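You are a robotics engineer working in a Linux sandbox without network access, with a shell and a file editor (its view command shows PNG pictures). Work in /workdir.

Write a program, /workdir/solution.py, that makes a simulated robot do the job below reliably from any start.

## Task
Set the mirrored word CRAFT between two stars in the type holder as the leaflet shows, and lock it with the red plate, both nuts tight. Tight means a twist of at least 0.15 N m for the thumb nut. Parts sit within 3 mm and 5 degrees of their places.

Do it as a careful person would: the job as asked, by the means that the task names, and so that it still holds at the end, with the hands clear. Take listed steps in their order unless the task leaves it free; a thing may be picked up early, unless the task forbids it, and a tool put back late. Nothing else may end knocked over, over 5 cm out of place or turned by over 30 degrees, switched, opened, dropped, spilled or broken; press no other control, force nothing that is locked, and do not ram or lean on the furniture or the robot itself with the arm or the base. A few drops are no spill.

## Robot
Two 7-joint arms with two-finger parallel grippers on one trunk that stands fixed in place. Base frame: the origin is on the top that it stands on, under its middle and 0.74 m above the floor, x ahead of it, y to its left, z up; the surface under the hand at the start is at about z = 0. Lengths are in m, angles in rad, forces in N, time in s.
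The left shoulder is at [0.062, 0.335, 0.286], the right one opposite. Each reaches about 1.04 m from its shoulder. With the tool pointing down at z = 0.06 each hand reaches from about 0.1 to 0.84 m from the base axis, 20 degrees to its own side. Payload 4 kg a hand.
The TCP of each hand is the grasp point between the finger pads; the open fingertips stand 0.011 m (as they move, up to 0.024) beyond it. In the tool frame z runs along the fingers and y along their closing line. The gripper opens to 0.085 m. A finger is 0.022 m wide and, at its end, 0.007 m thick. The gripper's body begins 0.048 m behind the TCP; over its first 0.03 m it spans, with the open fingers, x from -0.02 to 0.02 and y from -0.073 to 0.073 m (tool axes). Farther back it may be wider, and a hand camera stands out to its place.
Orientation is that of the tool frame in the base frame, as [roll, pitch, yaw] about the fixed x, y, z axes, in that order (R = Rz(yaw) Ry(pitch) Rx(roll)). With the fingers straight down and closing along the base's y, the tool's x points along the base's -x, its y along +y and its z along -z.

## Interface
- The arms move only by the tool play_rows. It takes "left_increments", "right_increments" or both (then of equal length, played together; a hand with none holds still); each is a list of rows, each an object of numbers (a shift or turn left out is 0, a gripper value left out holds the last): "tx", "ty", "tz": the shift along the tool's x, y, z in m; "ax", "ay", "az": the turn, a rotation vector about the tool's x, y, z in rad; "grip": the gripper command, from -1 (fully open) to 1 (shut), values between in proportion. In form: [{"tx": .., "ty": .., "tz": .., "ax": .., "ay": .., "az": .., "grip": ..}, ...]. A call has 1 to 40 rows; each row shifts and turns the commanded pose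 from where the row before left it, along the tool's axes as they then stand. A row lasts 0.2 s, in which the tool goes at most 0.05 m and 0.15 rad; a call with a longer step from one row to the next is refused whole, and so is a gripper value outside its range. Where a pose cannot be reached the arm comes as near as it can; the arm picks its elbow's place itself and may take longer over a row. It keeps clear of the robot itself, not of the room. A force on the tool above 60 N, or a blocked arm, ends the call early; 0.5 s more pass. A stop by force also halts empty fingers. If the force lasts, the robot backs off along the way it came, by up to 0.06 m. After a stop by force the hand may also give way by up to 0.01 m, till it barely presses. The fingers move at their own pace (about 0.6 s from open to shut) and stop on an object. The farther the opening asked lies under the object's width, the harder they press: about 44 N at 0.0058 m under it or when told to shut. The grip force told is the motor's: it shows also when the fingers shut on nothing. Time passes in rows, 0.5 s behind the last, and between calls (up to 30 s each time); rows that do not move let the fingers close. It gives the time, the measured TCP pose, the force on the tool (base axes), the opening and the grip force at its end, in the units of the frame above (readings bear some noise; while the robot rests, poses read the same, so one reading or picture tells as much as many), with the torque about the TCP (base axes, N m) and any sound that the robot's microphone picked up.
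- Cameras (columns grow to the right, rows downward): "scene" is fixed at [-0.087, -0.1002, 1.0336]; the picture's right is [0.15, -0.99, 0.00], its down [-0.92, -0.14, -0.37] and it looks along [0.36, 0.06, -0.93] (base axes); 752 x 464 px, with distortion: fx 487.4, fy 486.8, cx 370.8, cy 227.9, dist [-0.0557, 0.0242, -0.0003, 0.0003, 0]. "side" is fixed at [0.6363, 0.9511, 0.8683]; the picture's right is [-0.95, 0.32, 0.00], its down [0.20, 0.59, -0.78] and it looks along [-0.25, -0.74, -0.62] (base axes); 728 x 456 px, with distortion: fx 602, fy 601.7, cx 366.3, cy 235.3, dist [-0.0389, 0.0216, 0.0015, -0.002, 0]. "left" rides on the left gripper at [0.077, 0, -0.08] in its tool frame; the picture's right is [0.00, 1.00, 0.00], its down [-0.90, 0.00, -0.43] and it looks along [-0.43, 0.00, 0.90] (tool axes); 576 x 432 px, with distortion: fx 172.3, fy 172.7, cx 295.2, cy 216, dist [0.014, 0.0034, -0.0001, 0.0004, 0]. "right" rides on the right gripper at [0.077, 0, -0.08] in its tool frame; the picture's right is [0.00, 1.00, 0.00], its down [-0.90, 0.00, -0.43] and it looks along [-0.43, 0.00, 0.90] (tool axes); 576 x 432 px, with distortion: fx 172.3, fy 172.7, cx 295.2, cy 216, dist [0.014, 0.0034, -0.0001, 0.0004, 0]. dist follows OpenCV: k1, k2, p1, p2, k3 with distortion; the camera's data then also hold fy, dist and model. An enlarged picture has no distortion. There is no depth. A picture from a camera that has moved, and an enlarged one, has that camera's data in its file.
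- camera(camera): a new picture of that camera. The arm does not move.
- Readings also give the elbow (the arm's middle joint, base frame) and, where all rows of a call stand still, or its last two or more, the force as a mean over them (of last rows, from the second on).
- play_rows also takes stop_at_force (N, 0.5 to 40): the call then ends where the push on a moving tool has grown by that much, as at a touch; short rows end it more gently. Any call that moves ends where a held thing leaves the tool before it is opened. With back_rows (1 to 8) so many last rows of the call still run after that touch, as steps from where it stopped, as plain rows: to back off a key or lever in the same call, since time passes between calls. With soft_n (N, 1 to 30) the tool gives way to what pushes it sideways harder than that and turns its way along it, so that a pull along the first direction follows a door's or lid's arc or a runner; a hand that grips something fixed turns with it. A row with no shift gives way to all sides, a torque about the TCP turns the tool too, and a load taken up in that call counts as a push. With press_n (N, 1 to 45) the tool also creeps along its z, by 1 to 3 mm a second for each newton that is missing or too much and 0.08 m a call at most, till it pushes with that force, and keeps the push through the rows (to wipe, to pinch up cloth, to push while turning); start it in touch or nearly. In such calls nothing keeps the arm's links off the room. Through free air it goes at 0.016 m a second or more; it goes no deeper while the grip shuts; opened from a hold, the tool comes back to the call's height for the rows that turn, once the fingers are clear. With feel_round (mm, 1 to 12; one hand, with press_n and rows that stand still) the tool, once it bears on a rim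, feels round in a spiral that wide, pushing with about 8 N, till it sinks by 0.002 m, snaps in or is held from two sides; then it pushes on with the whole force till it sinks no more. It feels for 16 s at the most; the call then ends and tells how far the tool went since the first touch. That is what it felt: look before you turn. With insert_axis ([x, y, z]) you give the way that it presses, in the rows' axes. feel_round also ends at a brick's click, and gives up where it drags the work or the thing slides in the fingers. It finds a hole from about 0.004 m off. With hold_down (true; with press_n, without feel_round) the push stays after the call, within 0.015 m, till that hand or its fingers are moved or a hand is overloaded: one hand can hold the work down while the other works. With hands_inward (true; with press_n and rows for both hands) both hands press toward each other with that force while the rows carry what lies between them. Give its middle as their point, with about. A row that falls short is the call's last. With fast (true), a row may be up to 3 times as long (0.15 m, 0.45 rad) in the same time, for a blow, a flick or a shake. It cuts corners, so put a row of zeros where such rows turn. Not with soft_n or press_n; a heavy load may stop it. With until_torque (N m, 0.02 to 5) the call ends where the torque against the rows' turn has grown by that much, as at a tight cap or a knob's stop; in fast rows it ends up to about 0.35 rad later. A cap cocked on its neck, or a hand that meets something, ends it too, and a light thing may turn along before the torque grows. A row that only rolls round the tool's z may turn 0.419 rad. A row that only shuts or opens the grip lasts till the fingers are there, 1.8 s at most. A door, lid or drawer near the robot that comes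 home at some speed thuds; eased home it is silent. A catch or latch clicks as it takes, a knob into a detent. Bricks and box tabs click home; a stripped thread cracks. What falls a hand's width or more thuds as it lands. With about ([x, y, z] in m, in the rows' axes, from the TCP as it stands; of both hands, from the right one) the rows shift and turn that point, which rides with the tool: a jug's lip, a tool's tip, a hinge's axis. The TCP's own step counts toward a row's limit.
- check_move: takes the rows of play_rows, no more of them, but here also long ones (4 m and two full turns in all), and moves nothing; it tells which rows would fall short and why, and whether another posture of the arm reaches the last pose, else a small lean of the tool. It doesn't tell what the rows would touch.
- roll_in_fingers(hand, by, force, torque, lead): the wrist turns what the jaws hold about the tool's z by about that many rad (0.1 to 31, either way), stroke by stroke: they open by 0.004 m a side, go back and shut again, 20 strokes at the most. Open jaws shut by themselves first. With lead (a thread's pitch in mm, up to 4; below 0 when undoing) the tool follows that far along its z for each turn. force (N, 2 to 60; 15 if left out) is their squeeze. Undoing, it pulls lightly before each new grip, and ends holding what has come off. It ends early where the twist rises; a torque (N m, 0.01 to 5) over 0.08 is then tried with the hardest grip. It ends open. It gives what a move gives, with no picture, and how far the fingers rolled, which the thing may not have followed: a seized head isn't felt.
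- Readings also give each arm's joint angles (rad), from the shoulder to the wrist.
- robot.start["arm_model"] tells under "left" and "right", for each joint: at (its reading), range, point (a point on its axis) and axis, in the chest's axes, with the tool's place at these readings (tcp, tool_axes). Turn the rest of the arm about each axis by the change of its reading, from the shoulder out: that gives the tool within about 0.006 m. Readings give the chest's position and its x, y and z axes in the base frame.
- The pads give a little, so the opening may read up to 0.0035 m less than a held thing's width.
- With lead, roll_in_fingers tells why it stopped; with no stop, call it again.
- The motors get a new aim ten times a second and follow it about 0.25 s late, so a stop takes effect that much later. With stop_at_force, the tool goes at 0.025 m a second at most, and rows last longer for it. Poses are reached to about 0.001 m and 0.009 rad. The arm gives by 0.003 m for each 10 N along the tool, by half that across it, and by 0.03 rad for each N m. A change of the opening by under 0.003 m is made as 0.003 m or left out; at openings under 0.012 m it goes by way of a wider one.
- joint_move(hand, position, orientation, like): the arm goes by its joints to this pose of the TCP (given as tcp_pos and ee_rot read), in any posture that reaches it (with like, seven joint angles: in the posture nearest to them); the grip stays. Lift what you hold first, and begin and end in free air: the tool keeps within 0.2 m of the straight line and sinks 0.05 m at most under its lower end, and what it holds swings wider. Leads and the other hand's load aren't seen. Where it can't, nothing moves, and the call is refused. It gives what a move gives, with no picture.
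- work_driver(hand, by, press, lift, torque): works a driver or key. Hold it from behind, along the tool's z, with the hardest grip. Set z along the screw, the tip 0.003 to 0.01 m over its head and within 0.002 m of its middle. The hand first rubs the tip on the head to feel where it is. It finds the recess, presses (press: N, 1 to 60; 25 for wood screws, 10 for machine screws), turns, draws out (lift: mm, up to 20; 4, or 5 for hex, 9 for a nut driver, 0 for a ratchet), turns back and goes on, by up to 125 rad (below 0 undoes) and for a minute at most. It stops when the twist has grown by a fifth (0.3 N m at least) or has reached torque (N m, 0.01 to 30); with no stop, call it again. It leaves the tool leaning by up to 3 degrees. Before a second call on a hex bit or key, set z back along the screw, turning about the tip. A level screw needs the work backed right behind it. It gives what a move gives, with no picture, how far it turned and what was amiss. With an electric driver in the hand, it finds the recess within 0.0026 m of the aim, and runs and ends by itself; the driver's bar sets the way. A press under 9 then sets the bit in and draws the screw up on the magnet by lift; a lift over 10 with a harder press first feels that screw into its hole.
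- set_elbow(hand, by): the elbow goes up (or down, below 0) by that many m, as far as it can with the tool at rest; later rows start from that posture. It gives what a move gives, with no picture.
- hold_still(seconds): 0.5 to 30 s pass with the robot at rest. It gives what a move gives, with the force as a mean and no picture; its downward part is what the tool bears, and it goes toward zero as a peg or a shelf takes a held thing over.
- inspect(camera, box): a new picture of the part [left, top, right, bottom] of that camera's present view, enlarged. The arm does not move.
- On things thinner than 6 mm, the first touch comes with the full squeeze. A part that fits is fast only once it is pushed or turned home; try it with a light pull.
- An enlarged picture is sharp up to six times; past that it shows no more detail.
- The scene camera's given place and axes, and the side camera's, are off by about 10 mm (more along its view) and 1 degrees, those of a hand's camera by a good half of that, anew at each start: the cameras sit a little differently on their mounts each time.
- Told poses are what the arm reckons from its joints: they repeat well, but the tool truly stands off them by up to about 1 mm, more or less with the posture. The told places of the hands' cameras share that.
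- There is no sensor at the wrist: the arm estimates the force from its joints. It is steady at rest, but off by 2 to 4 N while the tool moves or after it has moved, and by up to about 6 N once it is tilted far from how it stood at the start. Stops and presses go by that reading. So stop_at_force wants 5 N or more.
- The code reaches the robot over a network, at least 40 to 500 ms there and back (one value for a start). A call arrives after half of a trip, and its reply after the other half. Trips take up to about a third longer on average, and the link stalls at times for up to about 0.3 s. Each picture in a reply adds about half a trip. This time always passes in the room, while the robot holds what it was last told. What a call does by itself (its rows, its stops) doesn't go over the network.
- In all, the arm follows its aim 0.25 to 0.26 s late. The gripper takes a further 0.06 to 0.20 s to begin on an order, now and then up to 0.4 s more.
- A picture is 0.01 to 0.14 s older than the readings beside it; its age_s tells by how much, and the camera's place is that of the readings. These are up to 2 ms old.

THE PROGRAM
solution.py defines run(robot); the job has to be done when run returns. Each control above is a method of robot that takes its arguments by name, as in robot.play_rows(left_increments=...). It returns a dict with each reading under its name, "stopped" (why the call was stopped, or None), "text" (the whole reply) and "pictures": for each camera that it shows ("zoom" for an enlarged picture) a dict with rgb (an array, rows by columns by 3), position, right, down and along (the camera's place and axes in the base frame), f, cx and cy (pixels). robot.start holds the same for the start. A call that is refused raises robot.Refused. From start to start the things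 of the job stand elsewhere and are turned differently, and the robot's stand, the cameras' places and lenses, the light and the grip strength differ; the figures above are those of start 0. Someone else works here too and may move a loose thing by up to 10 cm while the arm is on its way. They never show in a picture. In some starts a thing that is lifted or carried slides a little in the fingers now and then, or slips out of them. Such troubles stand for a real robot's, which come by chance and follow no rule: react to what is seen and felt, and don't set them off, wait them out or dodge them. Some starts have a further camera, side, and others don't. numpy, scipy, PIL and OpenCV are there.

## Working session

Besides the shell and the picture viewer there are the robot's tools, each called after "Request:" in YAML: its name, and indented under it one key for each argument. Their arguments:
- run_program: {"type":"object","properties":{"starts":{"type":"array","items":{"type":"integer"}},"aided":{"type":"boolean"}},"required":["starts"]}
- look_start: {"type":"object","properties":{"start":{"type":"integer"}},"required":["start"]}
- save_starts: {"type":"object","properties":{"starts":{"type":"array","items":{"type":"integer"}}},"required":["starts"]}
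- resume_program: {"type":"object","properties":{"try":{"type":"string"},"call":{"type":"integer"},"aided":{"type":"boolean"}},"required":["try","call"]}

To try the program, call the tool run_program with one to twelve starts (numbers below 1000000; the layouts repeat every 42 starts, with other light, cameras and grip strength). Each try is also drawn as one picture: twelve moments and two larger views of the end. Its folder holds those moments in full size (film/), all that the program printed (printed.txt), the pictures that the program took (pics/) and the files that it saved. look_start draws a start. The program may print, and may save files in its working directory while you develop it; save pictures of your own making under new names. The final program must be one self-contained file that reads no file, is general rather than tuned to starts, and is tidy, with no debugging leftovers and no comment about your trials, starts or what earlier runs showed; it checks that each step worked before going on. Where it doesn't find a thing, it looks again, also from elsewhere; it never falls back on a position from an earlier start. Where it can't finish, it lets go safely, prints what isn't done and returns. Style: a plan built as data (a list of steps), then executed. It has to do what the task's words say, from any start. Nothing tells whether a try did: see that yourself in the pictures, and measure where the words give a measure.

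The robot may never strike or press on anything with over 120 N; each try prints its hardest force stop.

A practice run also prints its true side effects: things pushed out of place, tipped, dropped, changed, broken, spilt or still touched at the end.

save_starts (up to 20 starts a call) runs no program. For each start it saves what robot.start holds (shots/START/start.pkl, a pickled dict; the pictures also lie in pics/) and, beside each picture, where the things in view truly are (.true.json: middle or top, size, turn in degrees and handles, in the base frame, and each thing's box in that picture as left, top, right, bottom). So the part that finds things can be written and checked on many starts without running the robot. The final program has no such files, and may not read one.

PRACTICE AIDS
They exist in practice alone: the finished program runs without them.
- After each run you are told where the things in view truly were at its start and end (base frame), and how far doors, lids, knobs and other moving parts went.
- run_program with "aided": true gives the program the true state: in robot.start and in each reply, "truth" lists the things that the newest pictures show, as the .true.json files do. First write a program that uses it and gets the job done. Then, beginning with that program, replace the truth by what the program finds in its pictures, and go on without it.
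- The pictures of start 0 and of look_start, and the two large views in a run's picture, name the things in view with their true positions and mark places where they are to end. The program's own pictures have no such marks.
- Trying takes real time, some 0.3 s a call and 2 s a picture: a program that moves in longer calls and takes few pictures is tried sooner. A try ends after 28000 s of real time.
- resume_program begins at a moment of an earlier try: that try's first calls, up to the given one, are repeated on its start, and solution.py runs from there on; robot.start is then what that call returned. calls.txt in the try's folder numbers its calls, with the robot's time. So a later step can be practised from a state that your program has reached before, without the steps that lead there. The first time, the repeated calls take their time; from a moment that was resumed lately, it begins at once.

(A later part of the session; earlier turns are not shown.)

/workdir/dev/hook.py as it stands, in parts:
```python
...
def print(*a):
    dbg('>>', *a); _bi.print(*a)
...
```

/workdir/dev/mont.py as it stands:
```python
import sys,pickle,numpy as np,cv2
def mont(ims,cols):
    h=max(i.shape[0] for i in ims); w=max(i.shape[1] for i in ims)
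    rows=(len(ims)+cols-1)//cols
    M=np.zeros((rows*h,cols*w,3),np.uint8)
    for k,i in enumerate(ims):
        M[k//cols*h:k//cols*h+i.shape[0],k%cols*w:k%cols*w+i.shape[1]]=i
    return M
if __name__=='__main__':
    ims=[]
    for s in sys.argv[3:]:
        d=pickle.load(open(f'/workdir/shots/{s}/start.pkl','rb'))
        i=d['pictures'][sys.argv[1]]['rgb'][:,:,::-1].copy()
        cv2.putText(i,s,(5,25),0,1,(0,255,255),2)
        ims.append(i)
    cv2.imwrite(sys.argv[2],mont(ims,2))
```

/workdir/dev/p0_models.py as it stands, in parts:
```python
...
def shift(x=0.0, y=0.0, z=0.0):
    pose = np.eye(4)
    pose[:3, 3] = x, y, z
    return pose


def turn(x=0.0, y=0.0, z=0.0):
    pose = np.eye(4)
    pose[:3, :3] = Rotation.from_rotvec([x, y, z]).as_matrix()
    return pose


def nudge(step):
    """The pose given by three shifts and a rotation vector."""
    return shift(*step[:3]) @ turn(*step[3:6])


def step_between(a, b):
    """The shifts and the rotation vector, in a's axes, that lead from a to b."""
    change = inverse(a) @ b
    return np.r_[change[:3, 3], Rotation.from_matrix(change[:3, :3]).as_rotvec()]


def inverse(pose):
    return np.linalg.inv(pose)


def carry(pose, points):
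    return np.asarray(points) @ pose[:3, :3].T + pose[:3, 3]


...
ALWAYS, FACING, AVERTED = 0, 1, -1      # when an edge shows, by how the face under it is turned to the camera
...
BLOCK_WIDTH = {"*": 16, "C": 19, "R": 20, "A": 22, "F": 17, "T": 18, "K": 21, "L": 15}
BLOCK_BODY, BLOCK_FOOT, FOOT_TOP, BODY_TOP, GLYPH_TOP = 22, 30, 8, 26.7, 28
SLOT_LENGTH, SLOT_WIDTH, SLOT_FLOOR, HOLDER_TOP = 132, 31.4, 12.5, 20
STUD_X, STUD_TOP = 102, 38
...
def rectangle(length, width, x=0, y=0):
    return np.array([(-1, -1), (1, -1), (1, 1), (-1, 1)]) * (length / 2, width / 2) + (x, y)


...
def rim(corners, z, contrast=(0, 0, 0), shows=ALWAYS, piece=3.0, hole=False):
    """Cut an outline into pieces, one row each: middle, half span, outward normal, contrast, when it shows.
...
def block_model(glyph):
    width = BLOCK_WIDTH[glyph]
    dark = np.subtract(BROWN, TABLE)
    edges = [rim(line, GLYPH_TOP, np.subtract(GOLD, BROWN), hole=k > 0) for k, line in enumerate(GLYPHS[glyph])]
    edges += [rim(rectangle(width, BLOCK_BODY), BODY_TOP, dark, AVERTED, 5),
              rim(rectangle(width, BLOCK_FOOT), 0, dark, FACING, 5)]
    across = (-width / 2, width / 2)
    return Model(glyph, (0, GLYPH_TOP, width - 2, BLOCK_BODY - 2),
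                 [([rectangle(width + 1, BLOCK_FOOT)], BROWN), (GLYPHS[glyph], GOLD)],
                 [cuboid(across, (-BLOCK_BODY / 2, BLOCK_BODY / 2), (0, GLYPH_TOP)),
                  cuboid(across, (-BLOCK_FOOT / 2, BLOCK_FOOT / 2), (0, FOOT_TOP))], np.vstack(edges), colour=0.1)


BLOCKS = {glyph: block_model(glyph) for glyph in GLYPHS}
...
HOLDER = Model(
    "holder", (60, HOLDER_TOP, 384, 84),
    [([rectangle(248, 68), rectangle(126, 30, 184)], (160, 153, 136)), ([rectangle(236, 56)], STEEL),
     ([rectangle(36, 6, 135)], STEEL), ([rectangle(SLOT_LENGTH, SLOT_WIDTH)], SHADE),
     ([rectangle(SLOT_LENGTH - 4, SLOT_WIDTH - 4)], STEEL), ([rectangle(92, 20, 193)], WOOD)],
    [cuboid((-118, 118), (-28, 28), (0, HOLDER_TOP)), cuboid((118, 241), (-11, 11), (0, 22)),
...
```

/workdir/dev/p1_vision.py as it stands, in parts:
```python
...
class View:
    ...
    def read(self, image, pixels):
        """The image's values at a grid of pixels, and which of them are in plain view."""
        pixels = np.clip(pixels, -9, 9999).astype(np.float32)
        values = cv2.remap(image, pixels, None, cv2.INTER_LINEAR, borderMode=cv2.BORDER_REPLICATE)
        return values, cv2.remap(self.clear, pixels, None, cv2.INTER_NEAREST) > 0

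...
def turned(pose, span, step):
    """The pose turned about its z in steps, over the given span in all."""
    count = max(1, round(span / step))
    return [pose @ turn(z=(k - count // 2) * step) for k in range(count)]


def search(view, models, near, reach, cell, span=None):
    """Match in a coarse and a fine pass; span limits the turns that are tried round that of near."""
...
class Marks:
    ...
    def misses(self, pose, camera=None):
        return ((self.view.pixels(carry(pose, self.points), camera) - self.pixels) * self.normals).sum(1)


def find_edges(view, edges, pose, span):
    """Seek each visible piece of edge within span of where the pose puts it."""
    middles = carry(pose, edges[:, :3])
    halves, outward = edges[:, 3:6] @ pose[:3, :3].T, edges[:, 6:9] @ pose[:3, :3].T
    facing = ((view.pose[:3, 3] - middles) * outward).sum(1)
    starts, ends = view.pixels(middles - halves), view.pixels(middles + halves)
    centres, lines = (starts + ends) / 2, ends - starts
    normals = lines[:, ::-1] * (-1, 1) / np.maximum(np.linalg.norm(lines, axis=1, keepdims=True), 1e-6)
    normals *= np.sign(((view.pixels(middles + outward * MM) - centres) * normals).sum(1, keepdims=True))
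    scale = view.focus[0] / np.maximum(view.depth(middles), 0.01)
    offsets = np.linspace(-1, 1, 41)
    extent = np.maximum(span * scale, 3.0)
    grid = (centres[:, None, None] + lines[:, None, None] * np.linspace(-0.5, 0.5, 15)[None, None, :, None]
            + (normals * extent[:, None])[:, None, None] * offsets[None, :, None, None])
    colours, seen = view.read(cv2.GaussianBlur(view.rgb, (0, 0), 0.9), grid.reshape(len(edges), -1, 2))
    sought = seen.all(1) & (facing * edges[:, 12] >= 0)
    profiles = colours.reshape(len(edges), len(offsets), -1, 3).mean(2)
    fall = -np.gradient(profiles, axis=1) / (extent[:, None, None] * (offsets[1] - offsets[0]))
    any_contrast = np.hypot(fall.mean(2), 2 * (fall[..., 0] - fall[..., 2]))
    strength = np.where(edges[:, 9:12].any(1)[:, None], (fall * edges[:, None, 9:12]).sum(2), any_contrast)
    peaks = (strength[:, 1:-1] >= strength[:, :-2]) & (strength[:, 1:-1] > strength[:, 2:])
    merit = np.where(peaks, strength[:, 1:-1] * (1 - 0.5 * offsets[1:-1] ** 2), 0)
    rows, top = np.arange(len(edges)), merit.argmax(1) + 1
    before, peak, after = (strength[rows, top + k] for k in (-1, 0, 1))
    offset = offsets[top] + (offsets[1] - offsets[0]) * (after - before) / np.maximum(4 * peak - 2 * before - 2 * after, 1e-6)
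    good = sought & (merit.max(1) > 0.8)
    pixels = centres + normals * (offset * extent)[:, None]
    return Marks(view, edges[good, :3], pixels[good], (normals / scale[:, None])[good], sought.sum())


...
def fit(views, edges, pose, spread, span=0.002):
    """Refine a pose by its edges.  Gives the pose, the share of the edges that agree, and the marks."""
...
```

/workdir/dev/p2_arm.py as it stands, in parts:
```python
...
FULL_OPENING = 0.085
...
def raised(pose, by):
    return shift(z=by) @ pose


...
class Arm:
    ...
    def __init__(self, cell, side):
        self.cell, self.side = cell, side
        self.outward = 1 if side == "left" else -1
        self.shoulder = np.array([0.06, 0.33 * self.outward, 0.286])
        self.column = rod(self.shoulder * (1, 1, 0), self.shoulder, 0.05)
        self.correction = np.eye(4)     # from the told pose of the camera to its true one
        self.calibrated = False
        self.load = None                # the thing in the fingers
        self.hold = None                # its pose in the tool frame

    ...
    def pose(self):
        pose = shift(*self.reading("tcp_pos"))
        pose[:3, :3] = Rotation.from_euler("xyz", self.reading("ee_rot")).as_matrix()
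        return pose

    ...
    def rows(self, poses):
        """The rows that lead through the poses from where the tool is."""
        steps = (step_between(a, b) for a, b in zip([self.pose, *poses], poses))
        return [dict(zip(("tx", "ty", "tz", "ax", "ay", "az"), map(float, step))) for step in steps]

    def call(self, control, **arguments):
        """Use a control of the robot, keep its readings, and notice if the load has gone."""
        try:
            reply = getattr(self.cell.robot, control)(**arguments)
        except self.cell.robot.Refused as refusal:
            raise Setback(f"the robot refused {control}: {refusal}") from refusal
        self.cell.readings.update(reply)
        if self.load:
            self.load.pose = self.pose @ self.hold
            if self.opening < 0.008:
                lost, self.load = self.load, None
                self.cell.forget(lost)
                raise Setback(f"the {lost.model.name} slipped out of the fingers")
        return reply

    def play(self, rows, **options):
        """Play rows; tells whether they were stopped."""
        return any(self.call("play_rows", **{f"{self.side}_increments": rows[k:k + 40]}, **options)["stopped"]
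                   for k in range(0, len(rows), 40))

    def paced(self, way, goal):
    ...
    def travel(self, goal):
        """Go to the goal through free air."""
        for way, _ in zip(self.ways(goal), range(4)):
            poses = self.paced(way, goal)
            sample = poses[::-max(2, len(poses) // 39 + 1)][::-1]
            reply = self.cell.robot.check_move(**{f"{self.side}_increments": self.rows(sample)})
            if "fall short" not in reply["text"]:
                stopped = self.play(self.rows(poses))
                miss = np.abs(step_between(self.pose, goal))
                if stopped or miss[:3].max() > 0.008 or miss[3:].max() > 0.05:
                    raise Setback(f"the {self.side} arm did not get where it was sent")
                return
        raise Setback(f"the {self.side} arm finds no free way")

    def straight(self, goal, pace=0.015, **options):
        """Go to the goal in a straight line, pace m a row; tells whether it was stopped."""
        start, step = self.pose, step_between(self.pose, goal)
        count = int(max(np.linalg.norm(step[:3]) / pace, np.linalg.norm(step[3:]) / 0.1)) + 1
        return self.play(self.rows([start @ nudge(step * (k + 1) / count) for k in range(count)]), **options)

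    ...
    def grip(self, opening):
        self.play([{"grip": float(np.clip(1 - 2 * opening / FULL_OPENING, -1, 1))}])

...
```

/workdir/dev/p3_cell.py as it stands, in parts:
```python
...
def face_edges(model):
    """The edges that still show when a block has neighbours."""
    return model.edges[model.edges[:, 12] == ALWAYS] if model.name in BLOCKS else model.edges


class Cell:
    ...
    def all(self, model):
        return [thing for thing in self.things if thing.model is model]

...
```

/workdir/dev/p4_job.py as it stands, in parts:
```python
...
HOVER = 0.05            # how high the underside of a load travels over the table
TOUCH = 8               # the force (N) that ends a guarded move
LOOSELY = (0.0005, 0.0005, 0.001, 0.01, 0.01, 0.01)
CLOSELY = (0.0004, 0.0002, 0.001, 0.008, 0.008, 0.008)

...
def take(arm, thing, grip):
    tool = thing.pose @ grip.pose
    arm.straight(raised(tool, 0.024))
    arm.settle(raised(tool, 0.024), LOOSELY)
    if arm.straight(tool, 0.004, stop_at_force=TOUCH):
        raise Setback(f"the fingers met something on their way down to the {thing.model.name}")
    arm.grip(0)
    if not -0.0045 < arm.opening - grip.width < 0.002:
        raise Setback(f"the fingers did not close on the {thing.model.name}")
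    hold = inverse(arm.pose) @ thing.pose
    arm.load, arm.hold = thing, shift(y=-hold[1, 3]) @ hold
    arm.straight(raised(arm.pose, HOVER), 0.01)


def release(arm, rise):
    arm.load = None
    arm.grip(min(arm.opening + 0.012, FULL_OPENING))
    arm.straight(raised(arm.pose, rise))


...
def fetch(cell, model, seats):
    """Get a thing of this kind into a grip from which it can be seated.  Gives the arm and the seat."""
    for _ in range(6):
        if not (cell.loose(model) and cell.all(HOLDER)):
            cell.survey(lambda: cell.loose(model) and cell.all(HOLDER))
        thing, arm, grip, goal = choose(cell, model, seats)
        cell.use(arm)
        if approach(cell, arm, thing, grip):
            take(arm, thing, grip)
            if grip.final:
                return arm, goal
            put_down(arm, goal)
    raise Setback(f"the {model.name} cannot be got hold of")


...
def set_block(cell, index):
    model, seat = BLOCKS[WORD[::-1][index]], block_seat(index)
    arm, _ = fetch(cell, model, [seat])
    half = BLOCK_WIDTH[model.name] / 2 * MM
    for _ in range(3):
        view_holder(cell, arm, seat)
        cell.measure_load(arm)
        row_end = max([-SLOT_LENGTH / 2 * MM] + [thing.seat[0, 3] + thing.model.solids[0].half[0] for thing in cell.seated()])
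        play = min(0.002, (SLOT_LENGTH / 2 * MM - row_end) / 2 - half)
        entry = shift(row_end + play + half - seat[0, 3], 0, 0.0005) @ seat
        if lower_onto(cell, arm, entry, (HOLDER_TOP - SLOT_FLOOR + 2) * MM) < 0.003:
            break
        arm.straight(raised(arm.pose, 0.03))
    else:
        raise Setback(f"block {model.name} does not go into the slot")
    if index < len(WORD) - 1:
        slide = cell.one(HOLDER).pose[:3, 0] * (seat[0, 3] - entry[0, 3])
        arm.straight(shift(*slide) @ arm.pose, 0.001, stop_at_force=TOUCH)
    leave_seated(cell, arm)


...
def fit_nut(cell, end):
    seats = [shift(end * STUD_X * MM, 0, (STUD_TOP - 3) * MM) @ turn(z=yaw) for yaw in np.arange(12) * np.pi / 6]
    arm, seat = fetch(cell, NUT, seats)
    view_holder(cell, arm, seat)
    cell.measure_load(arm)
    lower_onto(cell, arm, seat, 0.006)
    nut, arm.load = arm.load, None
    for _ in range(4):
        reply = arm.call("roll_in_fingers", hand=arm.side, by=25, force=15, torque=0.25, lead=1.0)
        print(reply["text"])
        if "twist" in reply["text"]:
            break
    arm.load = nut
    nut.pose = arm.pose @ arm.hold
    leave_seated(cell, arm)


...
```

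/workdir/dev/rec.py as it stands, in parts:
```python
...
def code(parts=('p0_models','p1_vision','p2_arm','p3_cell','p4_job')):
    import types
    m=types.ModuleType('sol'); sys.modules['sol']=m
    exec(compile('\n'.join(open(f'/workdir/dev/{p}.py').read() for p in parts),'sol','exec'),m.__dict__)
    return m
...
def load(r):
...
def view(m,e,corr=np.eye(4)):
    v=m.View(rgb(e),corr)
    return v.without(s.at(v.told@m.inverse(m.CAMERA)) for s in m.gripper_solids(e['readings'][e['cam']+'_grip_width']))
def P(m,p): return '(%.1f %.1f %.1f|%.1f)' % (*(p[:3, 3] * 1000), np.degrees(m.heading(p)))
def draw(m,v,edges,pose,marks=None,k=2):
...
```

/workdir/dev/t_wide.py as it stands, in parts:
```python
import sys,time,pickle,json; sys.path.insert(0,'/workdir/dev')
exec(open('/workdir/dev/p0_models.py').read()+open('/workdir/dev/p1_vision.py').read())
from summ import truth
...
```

View /workdir/v/a.png

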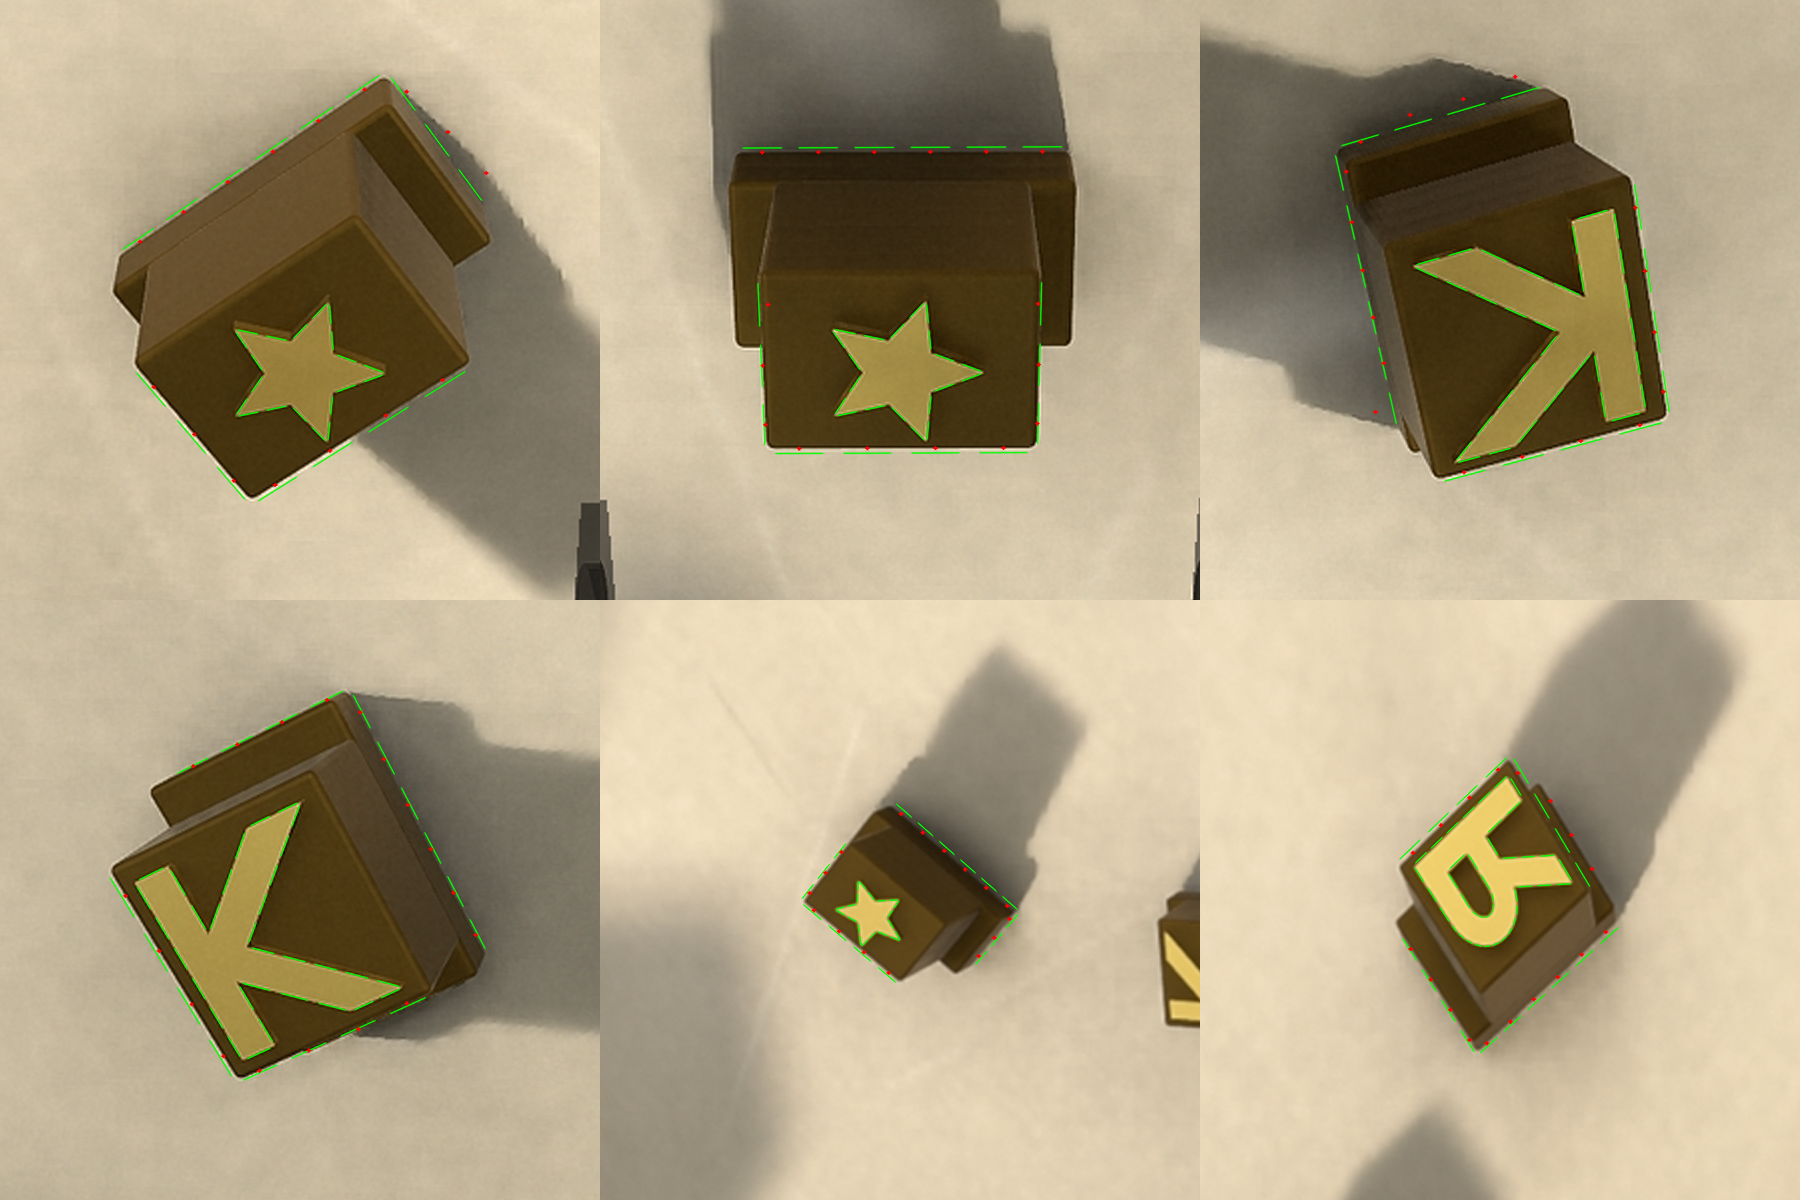

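```bash
cd /workdir; python3 - <<'E'
import pickle,numpy as np
from scipy.spatial.transform import Rotation as R
np.set_printoptions(precision=2, suppress=True, linewidth=200)
st,log=pickle.load(open('runs/012_start0/log.pkl','rb'))
p=np.array(st['right_tcp_pos']); Q=R.from_euler('xyz',st['right_ee_rot'])
for i,(n,k,r) in enumerate(log):
    if n=='play_rows' and 'right_increments' in k:
        for row in k['right_increments']:
            p=p+Q.apply([row.get(a,0) for a in('tx','ty','tz')]); Q=Q*R.from_rotvec([row.get(a,0) for a in('ax','ay','az')])
        mp=np.array(r['right_tcp_pos']); mQ=R.from_euler('xyz',r['right_ee_rot'])
        if 105<i<170: print(i+1,'cmd',p*1000,'meas',mp*1000,'d',(mp-p)*1000,'rot',np.array(r['right_ee_rot'])*1000,'d',(mQ*Q.inv()).as_rotvec()*1000)
E
```

```text
107 cmd [202.75 167.34  88.  ] meas [202.9 167.6  85.8] d [ 0.15  0.26 -2.2 ] rot [-3140.     0.   791.] d [-0.91  3.36 -2.04]
109 cmd [202.59 167.45  62.12] meas [202.5 168.2  60.5] d [-0.09  0.75 -1.62] rot [-3140.     0.   792.] d [ 0.21  4.5  -5.36]
110 cmd [202.86 166.93  37.55] meas [202.8 166.8  35.3] d [-0.06 -0.13 -2.25] rot [-3140.     2.   801.] d [-0.13  7.03  0.3 ]
111 cmd [202.86 166.93  37.55] meas [202.7 166.9  35.7] d [-0.16 -0.03 -1.85] rot [-3140.     0.   801.] d [1.31 5.64 0.31]
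112 cmd [202.57 167.    87.55] meas [203.2 167.1  86. ] d [ 0.63  0.1  -1.55] rot [-3140.     0.   801.] d [1.31 5.64 0.31]
114 cmd [237.92 -86.48 112.08] meas [237.8 -86.6 109.7] d [-0.12 -0.12 -2.38] rot [3135.   -2.  136.] d [-4.95  2.76 -1.74]
121 cmd [351.16 -72.02  89.14] meas [351.7 -71.9  86.7] d [ 0.54  0.12 -2.44] rot [-3136.    -9.   131.] d [-2.04  1.02  0.23]
122 cmd [350.45 -72.57  88.81] meas [350.3 -72.4  86.8] d [-0.15  0.17 -2.01] rot [-3136.   -10.   131.] d [ 0.99 -1.71  2.2 ]
123 cmd [351.15 -72.62  88.38] meas [351.9 -71.7  86.6] d [ 0.75  0.92 -1.78] rot [-3136.    -2.   131.] d [3.   3.49 4.15]
124 cmd [350.25 -73.36  88.16] meas [350.6 -73.2  86.3] d [ 0.35  0.16 -1.86] rot [3138.  -10.  122.] d [-3.08 -0.4  -2.96]
125 cmd [350.64 -72.61  88.24] meas [350.6 -72.1  86. ] d [-0.04  0.51 -2.24] rot [-3136.   -10.   131.] d [-0.04 -3.12 -1.  ]
126 cmd [350.96 -72.96  61.11] meas [350.9 -72.9  58.6] d [-0.06  0.06 -2.51] rot [-3136.     0.   131.] d [1.7  4.07 0.96]
127 cmd [351.05 -72.51  61.38] meas [351.  -72.8  59.8] d [-0.05 -0.29 -1.58] rot [-3136.   -11.   131.] d [4.86 0.35 2.94]
128 cmd [351.05 -72.17  60.46] meas [350.9 -72.8  58.2] d [-0.15 -0.63 -2.26] rot [3138.    0.  122.] d [-2.47  6.37 -4.15]
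129 cmd [351.14 -71.82  61.13] meas [350.6 -71.8  59.3] d [-0.54  0.02 -1.83] rot [-3137.   -10.   131.] d [-0.43  3.52 -2.19]
130 cmd [351.54 -72.47  60.71] meas [352.1 -72.7  58.9] d [ 0.56 -0.23 -1.81] rot [-3137.    -9.   131.] d [ 1.49  1.65 -0.23]
131 cmd [350.44 -72.22  60.68] meas [350.4 -72.6  58.3] d [-0.04 -0.38 -2.38] rot [-3137.    -9.   131.] d [ 3.4  -0.21  1.74]
132 cmd [351.04 -72.07  61.26] meas [350.7 -72.5  59.2] d [-0.34 -0.43 -2.06] rot [3138.    0.  129.] d [-3.95  5.8   1.65]
133 cmd [351.4  -71.98  51.43] meas [350.8 -71.9  49.7] d [-0.6   0.08 -1.73] rot [3141.   -5.  126.] d [-7.68  7.24 -1.43]
134 cmd [352.88 -71.78  51.45] meas [350.8 -72.4  49.1] d [-2.08 -0.62 -2.35] rot [-3133.    -7.   127.] d [ 1.68  6.42 -0.34]
135 cmd [352.88 -71.78  51.45] meas [353.  -72.1  49.3] d [ 0.12 -0.32 -2.15] rot [-3133.    -7.   127.] d [ 1.68  6.42 -0.34]
136 cmd [352.63 -71.72  91.44] meas [352.2 -71.7  89.8] d [-0.43  0.02 -1.64] rot [-3131.    -7.   127.] d [ 3.66  6.68 -0.32]
138 cmd [237.88 -86.23 110.93] meas [237.3 -86.1 109.5] d [-0.58  0.13 -1.43] rot [3138.  -17.  127.] d [ 1.37 -3.7  -0.43]
143 cmd [237.88 -86.23 110.93] meas [237.7 -86.5 108.9] d [-0.18 -0.27 -2.03] rot [3136.  -14.  126.] d [-1.   -0.98 -1.46]
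145 cmd [275.09  46.69  88.05] meas [275.2  46.8  85.9] d [ 0.11  0.11 -2.15] rot [-3138.     4.   401.] d [ 0.74  4.11 -4.35]
147 cmd [275.34  46.41  62.08] meas [275.5  46.5  60.1] d [ 0.16  0.09 -1.98] rot [-3138.     2.   400.] d [ 3.26  7.36 -3.89]
148 cmd [275.36  46.37  37.91] meas [275.5  46.4  35.3] d [ 0.14  0.03 -2.61] rot [3136.   -5.  400.] d [ 0.06  0.57 -3.44]
149 cmd [275.36  46.37  37.91] meas [275.4  46.2  35.2] d [ 0.04 -0.17 -2.71] rot [3136.   -5.  400.] d [ 0.06  0.57 -3.44]
150 cmd [275.33  46.37  87.91] meas [275.2  45.9  85.8] d [-0.13 -0.47 -2.11] rot [3136.   -5.  400.] d [ 0.06  0.57 -3.44]
152 cmd [238.29 -85.96 112.09] meas [238.1 -86.5 110.1] d [-0.19 -0.54 -1.99] rot [3140.    2.  134.] d [-2.45  7.3   1.69]
159 cmd [335.62 -73.83  90.77] meas [335.4 -74.5  88.1] d [-0.22 -0.67 -2.67] rot [3138.    2.  120.] d [-1.81  3.06 -3.03]
160 cmd [335.55 -73.54  63.2 ] meas [335.6 -73.5  61.4] d [ 0.05  0.04 -1.8 ] rot [3140.    0.  129.] d [ 1.08 -2.9   1.24]
161 cmd [335.19 -74.29  62.34] meas [334.6 -74.6  59.9] d [-0.59 -0.31 -2.44] rot [3140.   14.  121.] d [ 2.22  5.01 -2.51]
162 cmd [335.84 -73.95  62.98] meas [335.5 -74.3  60.7] d [-0.34 -0.35 -2.28] rot [3131.    5.  129.] d [-4.47  2.86  1.79]
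163 cmd [335.61 -73.86  53.31] meas [335.4 -73.9  51. ] d [-0.21 -0.04 -2.31] rot [3140.    5.  120.] d [-2.22  1.85 -2.95]
164 cmd [338.28 -73.51  53.32] meas [335.9 -73.6  50.8] d [-2.38 -0.09 -2.52] rot [3140.   12.  124.] d [-3.09  8.79  1.06]
165 cmd [338.28 -73.51  53.32] meas [335.9 -73.6  50.7] d [-2.38 -0.09 -2.62] rot [3140.   14.  124.] d [-3.34 10.77  1.06]
166 cmd [337.84 -73.64  93.31] meas [337.8 -73.5  91.2] d [-0.04  0.14 -2.11] rot [3140.    4.  125.] d [-2.1   0.85  2.05]
168 cmd [237.79 -85.98 112.  ] meas [237.6 -86.2 109.8] d [-0.19 -0.22 -2.2 ] rot [-3141.     2.   125.] d [-1.27 -1.06  2.04]
```

```bash
cd /workdir; cat > dev/t2.py <<'E'
import sys; sys.path.insert(0,'/workdir/dev')
from rec import *
from mont import mont
m=code(); st,E=load(12)
corr=m.nudge(np.array([1.36,0.92,-2.88,-1.3,0.3,2.8])/1000)
H=m.shift(.2993,-.0784,-.0005)@m.turn(z=np.radians(-172.6))
ims=[]
for i in (53,54,55,56,57,59,60,61,58):
    v=view(m,E[i],corr)
    ims.append(draw(m,v,m.HOLDER.edges,H,None,1) if i not in(59,) else draw(m,v,m.HOLDER.edges[:1],H,None,1))
cv2.imwrite('v/a.png',mont(ims,3))
E
python3 dev/t2.py
```

```text
(no output)
```

View /workdir/v/a.png

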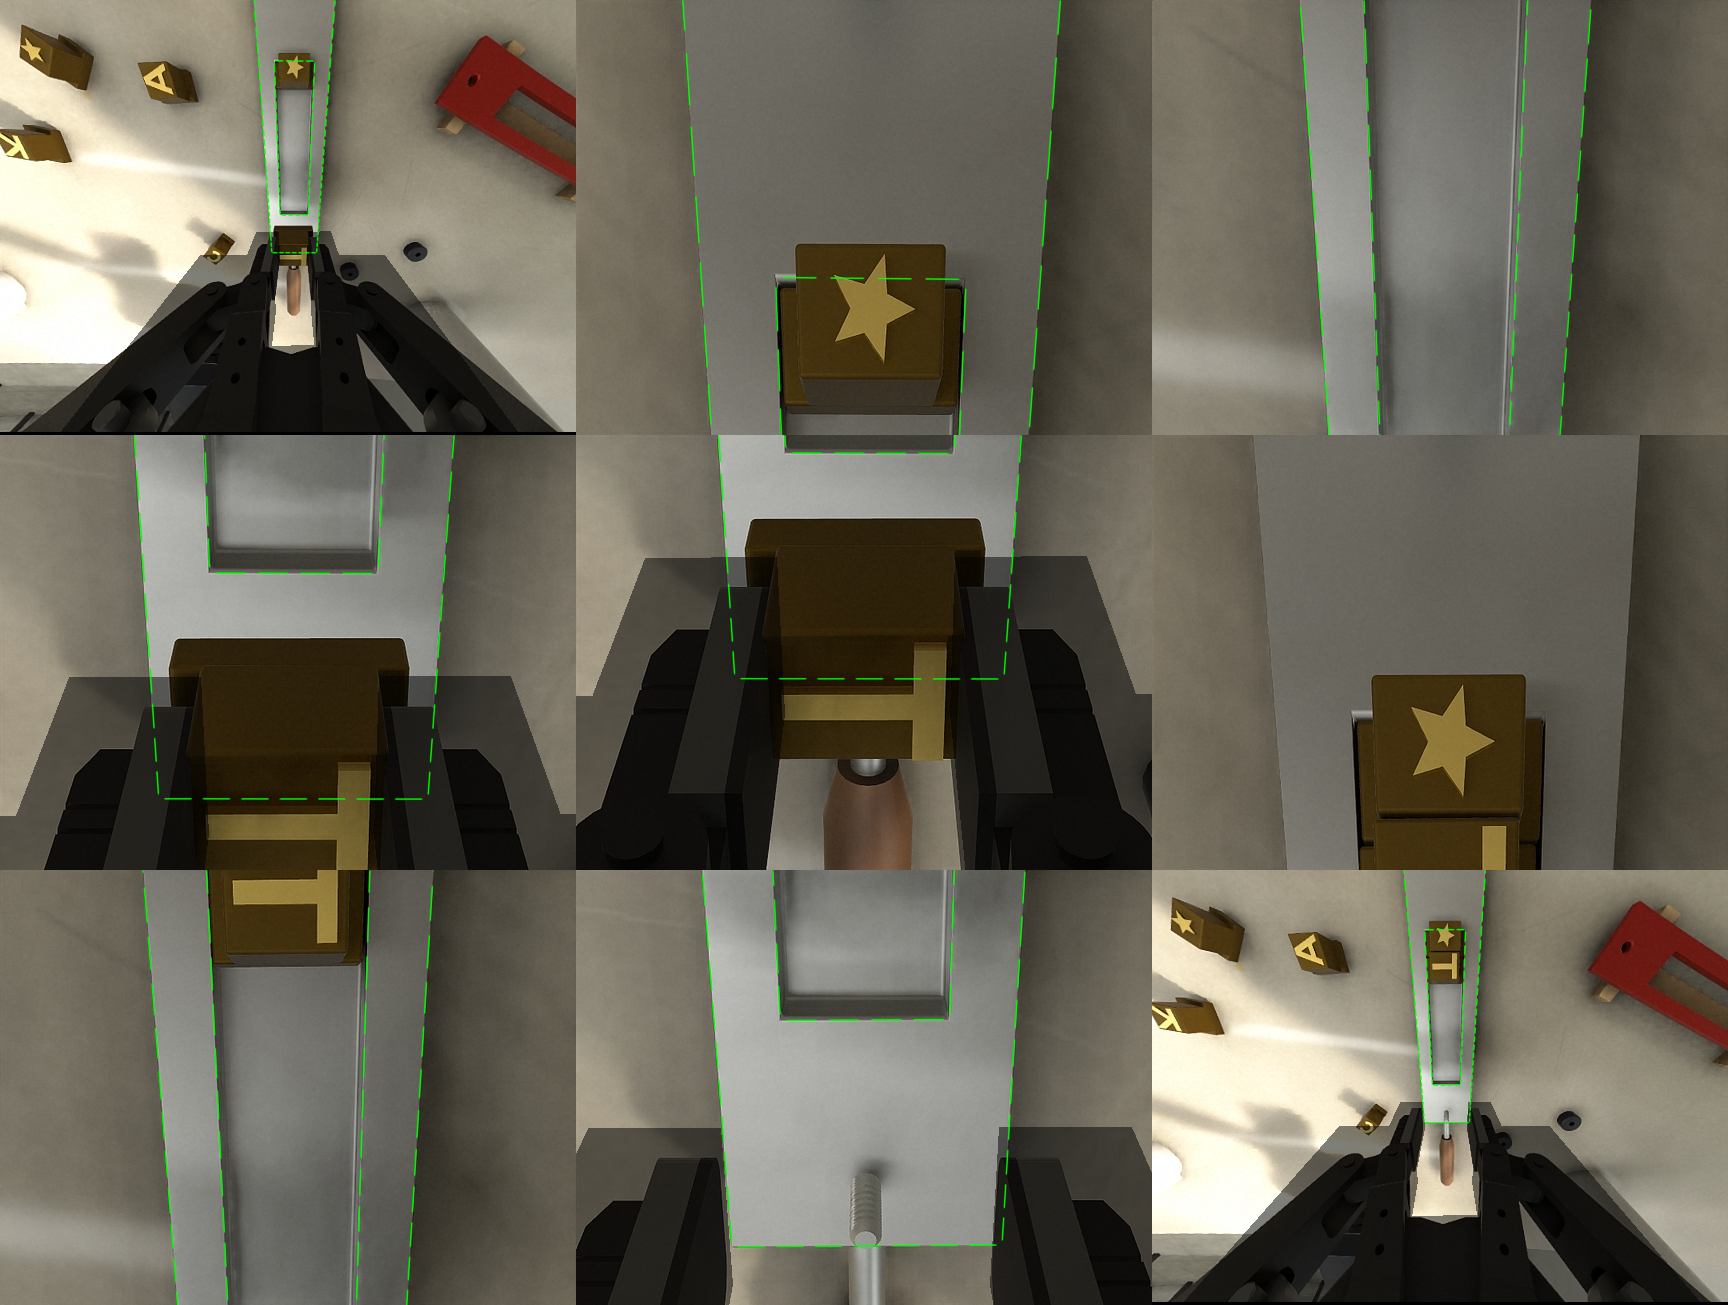

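```bash
cd /workdir; python3 - <<'E'
p='dev/p0_models.py'; s=open(p).read()
s=s.replace('''    edges += [rim(rectangle(width, BLOCK_BODY), BODY_TOP, dark, AVERTED, 5),
              rim(rectangle(width, BLOCK_FOOT), 0, dark, FACING, 5)]''','''    edges += [rim(rectangle(width - ROUNDING, BLOCK_BODY - ROUNDING), BODY_TOP, dark, AVERTED, 5),
              rim(rectangle(width - ROUNDING, BLOCK_FOOT - ROUNDING), 0, dark, FACING, 5)]''')
s=s.replace("BLOCK_BODY, BLOCK_FOOT, FOOT_TOP, BODY_TOP, GLYPH_TOP = 22, 30, 8, 26.7, 28","BLOCK_BODY, BLOCK_FOOT, FOOT_TOP, BODY_TOP, GLYPH_TOP = 22, 30, 8, 26.7, 28\nROUNDING = 0.65         # how much smaller its rounded edges make a block look")
s=s.replace("132, 31.4, 12.5, 20","132, 31.4, 12, 20")
open(p,'w').write(s)
p='dev/p1_vision.py'; s=open(p).read()
s=s.replace("    good = sought & (merit.max(1) > 0.8)\n","    good = sought & (merit.max(1) > max(0.8, 0.12 * np.median(merit.max(1))))\n")
open(p,'w').write(s)
p='dev/p2_arm.py'; s=open(p).read()
s=s.replace('''        self.load = None                # the thing''','''        self.aim = self.pose            # the commanded pose, which the tool follows in coarse steps
        self.load = None                # the thing''')
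s=s.replace('''        """The rows that lead through the poses from where the tool is."""
        steps = (step_between(a, b) for a, b in zip([self.pose, *poses], poses))
        return [dict(zip(("tx", "ty", "tz", "ax", "ay", "az"), map(float, step))) for step in steps]
''','''        """The rows that lead through the poses."""
        steps = (step_between(a, b) for a, b in zip([self.aim, *poses], poses))
        return [dict(zip(("tx", "ty", "tz", "ax", "ay", "az"), map(float, step))) for step in steps]
''')
s=s.replace('''    def call(self, control, **arguments):
        """Use a control of the robot, keep its readings, and notice if the load has gone."""''','''    def call(self, control, aim=None, **arguments):
        """Use a control of the robot that is to end at the aim, and notice if the load has gone."""''')
s=s.replace('''        self.cell.readings.update(reply)
''','''        self.cell.readings.update(reply)
        miss = np.ones(6) if aim is None or reply["stopped"] else step_between(aim, self.pose)
        self.aim = aim @ nudge(0.3 * miss) if (np.abs(miss) < (0.004,) * 3 + (0.03,) * 3).all() else self.pose
''')
s=s.replace('''    def play(self, rows, **options):
        """Play rows; tells whether they were stopped."""
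        return any(self.call("play_rows", **{f"{self.side}_increments": rows[k:k + 40]}, **options)["stopped"]
                   for k in range(0, len(rows), 40))
''','''    def play(self, poses, **options):
        """Go through poses that are a row apart; tells whether that was stopped."""
        parts = (poses[k:k + 40] for k in range(0, len(poses), 40))
        return any(self.call("play_rows", part[-1], **{f"{self.side}_increments": self.rows(part)}, **options)["stopped"]
                   for part in parts)
''')
s=s.replace("stopped = self.play(self.rows(poses))","stopped = self.play(poses)")
s=s.replace('''        start, step = self.pose, step_between(self.pose, goal)''','''        start, step = self.aim, step_between(self.aim, goal)''')
s=s.replace("self.play(self.rows([start @ nudge(step * (k + 1) / count) for k in range(count)]), **options)","self.play([start @ nudge(step * (k + 1) / count) for k in range(count)], **options)")
s=s.replace('''        for _ in range(6):
            if (np.abs(step_between(self.pose, goal)) < tolerance).all():''','''        for _ in range(4):
            if (np.abs(step_between(self.pose, goal)) < tolerance).all():''')
s=s.replace('''        self.play([{"grip": float(np.clip(1 - 2 * opening / FULL_OPENING, -1, 1))}])''','''        command = float(np.clip(1 - 2 * opening / FULL_OPENING, -1, 1))
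        self.call("play_rows", self.aim, **{f"{self.side}_increments": [{"grip": command}]})''')
open(p,'w').write(s)
p='dev/p4_job.py'; s=open(p).read()
s=s.replace('''LOOSELY = (0.0005, 0.0005, 0.001, 0.01, 0.01, 0.01)
CLOSELY = (0.0004, 0.0002, 0.001, 0.008, 0.008, 0.008)''','''LOOSELY = (0.0008, 0.0008, 0.001, 0.012, 0.012, 0.012)
CLOSELY = (0.0005, 0.0004, 0.001, 0.008, 0.008, 0.008)''')
s=s.replace("        arm.straight(shift(*slide) @ arm.pose, 0.001, stop_at_force=TOUCH)","        arm.straight(shift(*slide) @ arm.aim, 0.001, stop_at_force=TOUCH)")
s=s.replace("raised(arm.pose, HOVER), 0.01)","raised(arm.aim, HOVER), 0.01)").replace("arm.straight(raised(arm.pose, rise))","arm.straight(raised(arm.aim, rise))")
open(p,'w').write(s)
E
cat > dev/t2.py <<'E'
import sys; sys.path.insert(0,'/workdir/dev')
from rec import *
m=code(); st,E=load(12)
corr=m.nudge(np.array([1.36,0.92,-2.88,-1.3,0.3,2.8])/1000)
B=m.BLOCKS['*']
for i,xy,c in ((7,(206,168),np.eye(4)),(8,(336,110),np.eye(4)),(33,(206,170),corr),(34,(206,170),corr),(35,(338,111),corr),(36,(206,170),corr)):
    v=view(m,E[i],c)
    p=m.search(v,[B],m.shift(*np.array(xy)/1000),0.01,0.001)[2]
    print([(round(f[1],2),P(m,f[0])) for f in (m.fit([v],B.edges,g,m.FLAT) for g in m.turned(p,2*np.pi,2*np.pi/5))])
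for i,g,p in ((47,'*',(242.8,-85.6,74,-172.5)),(57,'T',(242.3,-85,74.9,-172.3))):
    v=view(m,E[i],corr); B=m.BLOCKS[g]; p=m.shift(*np.array(p[:3])/1000)@m.turn(z=np.radians(p[3]))
    for ed in (B.edges,m.face_edges(B)):
        f=m.fit([v],ed,p,m.GRIPPED); print(g,f[1],m.step_between(p,f[0])*1000,f[2][0].misses(f[0])*1000)
E
python3 dev/t2.py; dev/build.sh hook.py
```

```text
[(np.float64(0.75), '(205.9 168.3 0.2|81.8)'), (np.float64(0.75), '(205.7 168.3 -0.0|155.2)'), (np.float64(0.83), '(205.6 168.2 -0.3|-134.3)'), (np.float64(0.69), '(205.9 168.3 0.1|-62.7)'), (np.float64(0.78), '(205.7 168.2 -0.1|10.0)')]
[(np.float64(0.75), '(336.6 110.3 0.0|-85.7)'), (np.float64(0.69), '(336.6 110.2 0.1|-13.8)'), (np.float64(0.94), '(336.6 110.1 -0.1|58.6)'), (np.float64(0.72), '(336.7 110.3 0.1|130.2)'), (np.float64(0.83), '(336.6 110.3 0.0|-157.3)')]
[(np.float64(0.78), '(205.8 170.6 0.2|81.6)'), (np.float64(0.61), '(206.0 170.7 -0.1|153.7)'), (np.float64(0.94), '(205.9 170.6 -0.0|-134.4)'), (np.float64(0.75), '(206.0 170.6 -0.1|-62.3)'), (np.float64(0.83), '(206.0 170.7 -0.1|9.5)')]
[(np.float64(0.81), '(206.1 171.1 -0.0|81.3)'), (np.float64(0.69), '(206.0 171.0 -0.1|153.7)'), (np.float64(0.94), '(206.0 171.0 -0.2|-134.5)'), (np.float64(0.69), '(206.2 171.1 0.0|-62.5)'), (np.float64(0.83), '(206.0 171.0 -0.2|9.8)')]
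[(np.float64(0.81), '(338.1 111.6 0.1|-85.7)'), (np.float64(0.67), '(338.2 111.7 0.2|-14.1)'), (np.float64(1.0), '(338.1 111.6 -0.0|58.2)'), (np.float64(0.69), '(338.2 111.6 0.0|130.0)'), (np.float64(0.78), '(338.2 111.5 -0.1|-157.9)')]
[(np.float64(0.75), '(205.9 171.0 0.2|81.8)'), (np.float64(0.72), '(205.8 170.7 -0.3|153.6)'), (np.float64(0.94), '(205.8 170.7 -0.2|-134.4)'), (np.float64(0.72), '(205.9 170.8 -0.1|-62.2)'), (np.float64(0.78), '(205.9 171.0 0.3|9.7)')]
* 1.0 [ 0.98 -0.32 -0.98  0.85  5.49  0.61] [-0.04 -0.04 -0.03 -0.02 -0.03 -0.03 -0.03 -0.02 -0.02 -0.02 -0.03 -0.02 -0.01 -0.01 -0.01 -0.02 -0.01 -0.02  0.    0.01  0.08  0.07  0.06  0.    0.02 -0.01  0.02 -0.02  0.02]
* 1.0 [ 0.3  -0.31 -0.08  0.98  5.22 -0.46] [-0.01 -0.    0.    0.01  0.01  0.    0.01  0.    0.01 -0.01 -0.    0.   -0.    0.    0.   -0.01  0.01  0.01  0.01  0.01]
T 0.9629629629629629 [ 1.59  0.15 -1.65 -0.49  1.49  2.32] [-0.05  0.    0.03  0.06  0.04  0.03  0.01 -0.    0.04  0.01  0.01 -0.02 -0.02  0.   -0.06 -0.03  0.    0.07  0.04  0.   -0.02 -0.05  0.04  0.04  0.02  0.  ]
T 0.9444444444444444 [ 0.16  0.09 -0.26 -0.21 13.3  -1.65] [-0.03 -0.02  0.03  0.03  0.03  0.03  0.02  0.01  0.03  0.03  0.03  0.    0.01  0.04 -0.02 -0.01  0.03]
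1428 ../solution.py
```

```bash
cd /workdir; cat > dev/t2.py <<'E'
import sys; sys.path.insert(0,'/workdir/dev')
from rec import *
m=code(); st,E=load(12)
corr=m.nudge(np.array([1.36,0.92,-2.88,-1.3,0.3,2.8])/1000)
rows=[]
L=[(i,'K',(270,160),-92.9) for i in range(28,33)]+[(i,'*',(206,170.8),-134.3) for i in (33,34,36,37,38)]+[(35,'*',(338,111),58),(52,'T',(278.5,47.7),-157)]
for i,g,xy,yaw in L:
    v=view(m,E[i],corr); B=m.BLOCKS[g]; w=m.BLOCK_WIDTH[g]
    p=m.search(v,[B],m.shift(*np.array(xy)/1000)@m.turn(z=np.radians(yaw)),0.01,0.001,span=0.3)[2]
    q,sup,mk=m.fit([v],m.face_edges(B),p,(0.003,0.003,0.002,0.0002,0.0002,0.1))
    print(g,P(m,q),mk[0].misses(q).mean()*1000)
    dark=np.subtract(m.BROWN,m.TABLE)
    for z,ed in ((26.7,m.rim(m.rectangle(w,22),26.7,dark,-1,5)),(0,m.rim(m.rectangle(w,30),0,dark,1,5))):
        for n in ((1,0),(-1,0),(0,1),(0,-1)):
            e=ed[np.abs(ed[:,6:8]-n).sum(1)<0.1]
            k=m.find_edges(v,e,q,0.0007)
            if len(k.points)>2:
                ray=m.carry(m.inverse(q),v.pose[:3,3])-k.points.mean(0)
                rows.append((z,abs(n[0]),np.degrees(np.arctan2(abs(ray[:2]@n),ray[2])),np.median(k.misses(q))*1000,ray[2]*1000))
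for r in sorted(rows): print(np.array(r))
E
python3 dev/t2.py
```

```text
K (269.7 159.8 -0.5|-93.0) -0.0015965154862018634
K (269.8 159.9 -0.5|-93.1) -0.0025712627961614843
K (269.8 160.0 -0.7|-93.0) -0.002030288294844682
K (269.6 159.8 -0.5|-93.1) -0.00018144243558530988
K (269.9 159.9 -0.4|-93.0) 0.0012760981821926122
* (206.1 170.7 -0.3|-134.4) 0.00661294476428272
* (206.1 171.1 -0.1|-134.4) 0.0017452924145096558
* (205.9 170.8 -0.2|-134.4) 0.002911040768712254
* (206.0 171.0 -0.0|-134.4) 0.002047648989021661
* (205.7 170.9 -0.1|-134.4) 0.004442952714034434
* (338.2 111.4 -0.3|58.2) 0.004330659585394051
T (278.4 47.9 -0.6|-157.2) 0.00814730145128969
[  0.     0.     0.94   0.03 169.02]
[  0.     0.     3.96   0.51 164.26]
[  0.     0.     9.3   -0.32 169.48]
[  0.     0.     9.61   0.2  170.15]
[  0.     0.    10.12  -0.37 169.41]
[  0.     0.    10.5    0.01 170.55]
[  0.     0.    10.65  -0.13 166.36]
[  0.     1.     4.16   0.11 304.54]
[  0.     1.     4.83   0.05 166.36]
[  0.     1.    13.4    0.18 169.02]
[  0.     1.    16.25   0.27 169.41]
[  0.     1.    16.38   0.32 170.15]
[  0.     1.    17.27   0.26 169.48]
[  0.     1.    19.31   0.36 170.55]
[  0.     1.    20.28   0.3  164.26]
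[  0.     1.    20.94   0.41 169.62]
[  0.     1.    20.95   0.26 170.37]
[  0.     1.    21.36   0.4  169.05]
[ 26.7    0.     3.96  -0.01 143.67]
[ 26.7    0.     4.3    0.25 136.76]
[ 26.7    0.     4.8    0.16 143.67]
[ 26.7    0.     4.9    0.06 136.76]
[ 26.7    0.     5.2    0.17 277.84]
[ 26.7    0.    11.43   0.09 142.32]
[ 26.7    0.    15.2    0.22 137.56]
[ 26.7    0.    20.64   0.29 142.78]
[ 26.7    0.    20.91   0.31 143.45]
[ 26.7    0.    21.51   0.31 142.71]
[ 26.7    0.    21.83   0.3  143.85]
[ 26.7    0.    22.3    0.28 139.66]
[ 26.7    1.     3.47   0.06 136.76]
[ 26.7    1.     5.31   0.07 136.76]
[ 26.7    1.     8.82   0.14 277.84]
[ 26.7    1.    14.09   0.22 139.66]
[ 26.7    1.    23.29   0.32 142.32]
[ 26.7    1.    24.62   0.37 142.71]
[ 26.7    1.    24.71   0.34 143.45]
[ 26.7    1.    25.69   0.36 142.78]
[ 26.7    1.    27.78   0.37 143.85]
[ 26.7    1.    29.52   0.41 142.92]
[ 26.7    1.    29.98   0.4  142.35]
[ 26.7    1.    30.09   0.29 143.67]
[ 26.7    1.    30.71   0.37 137.56]
```

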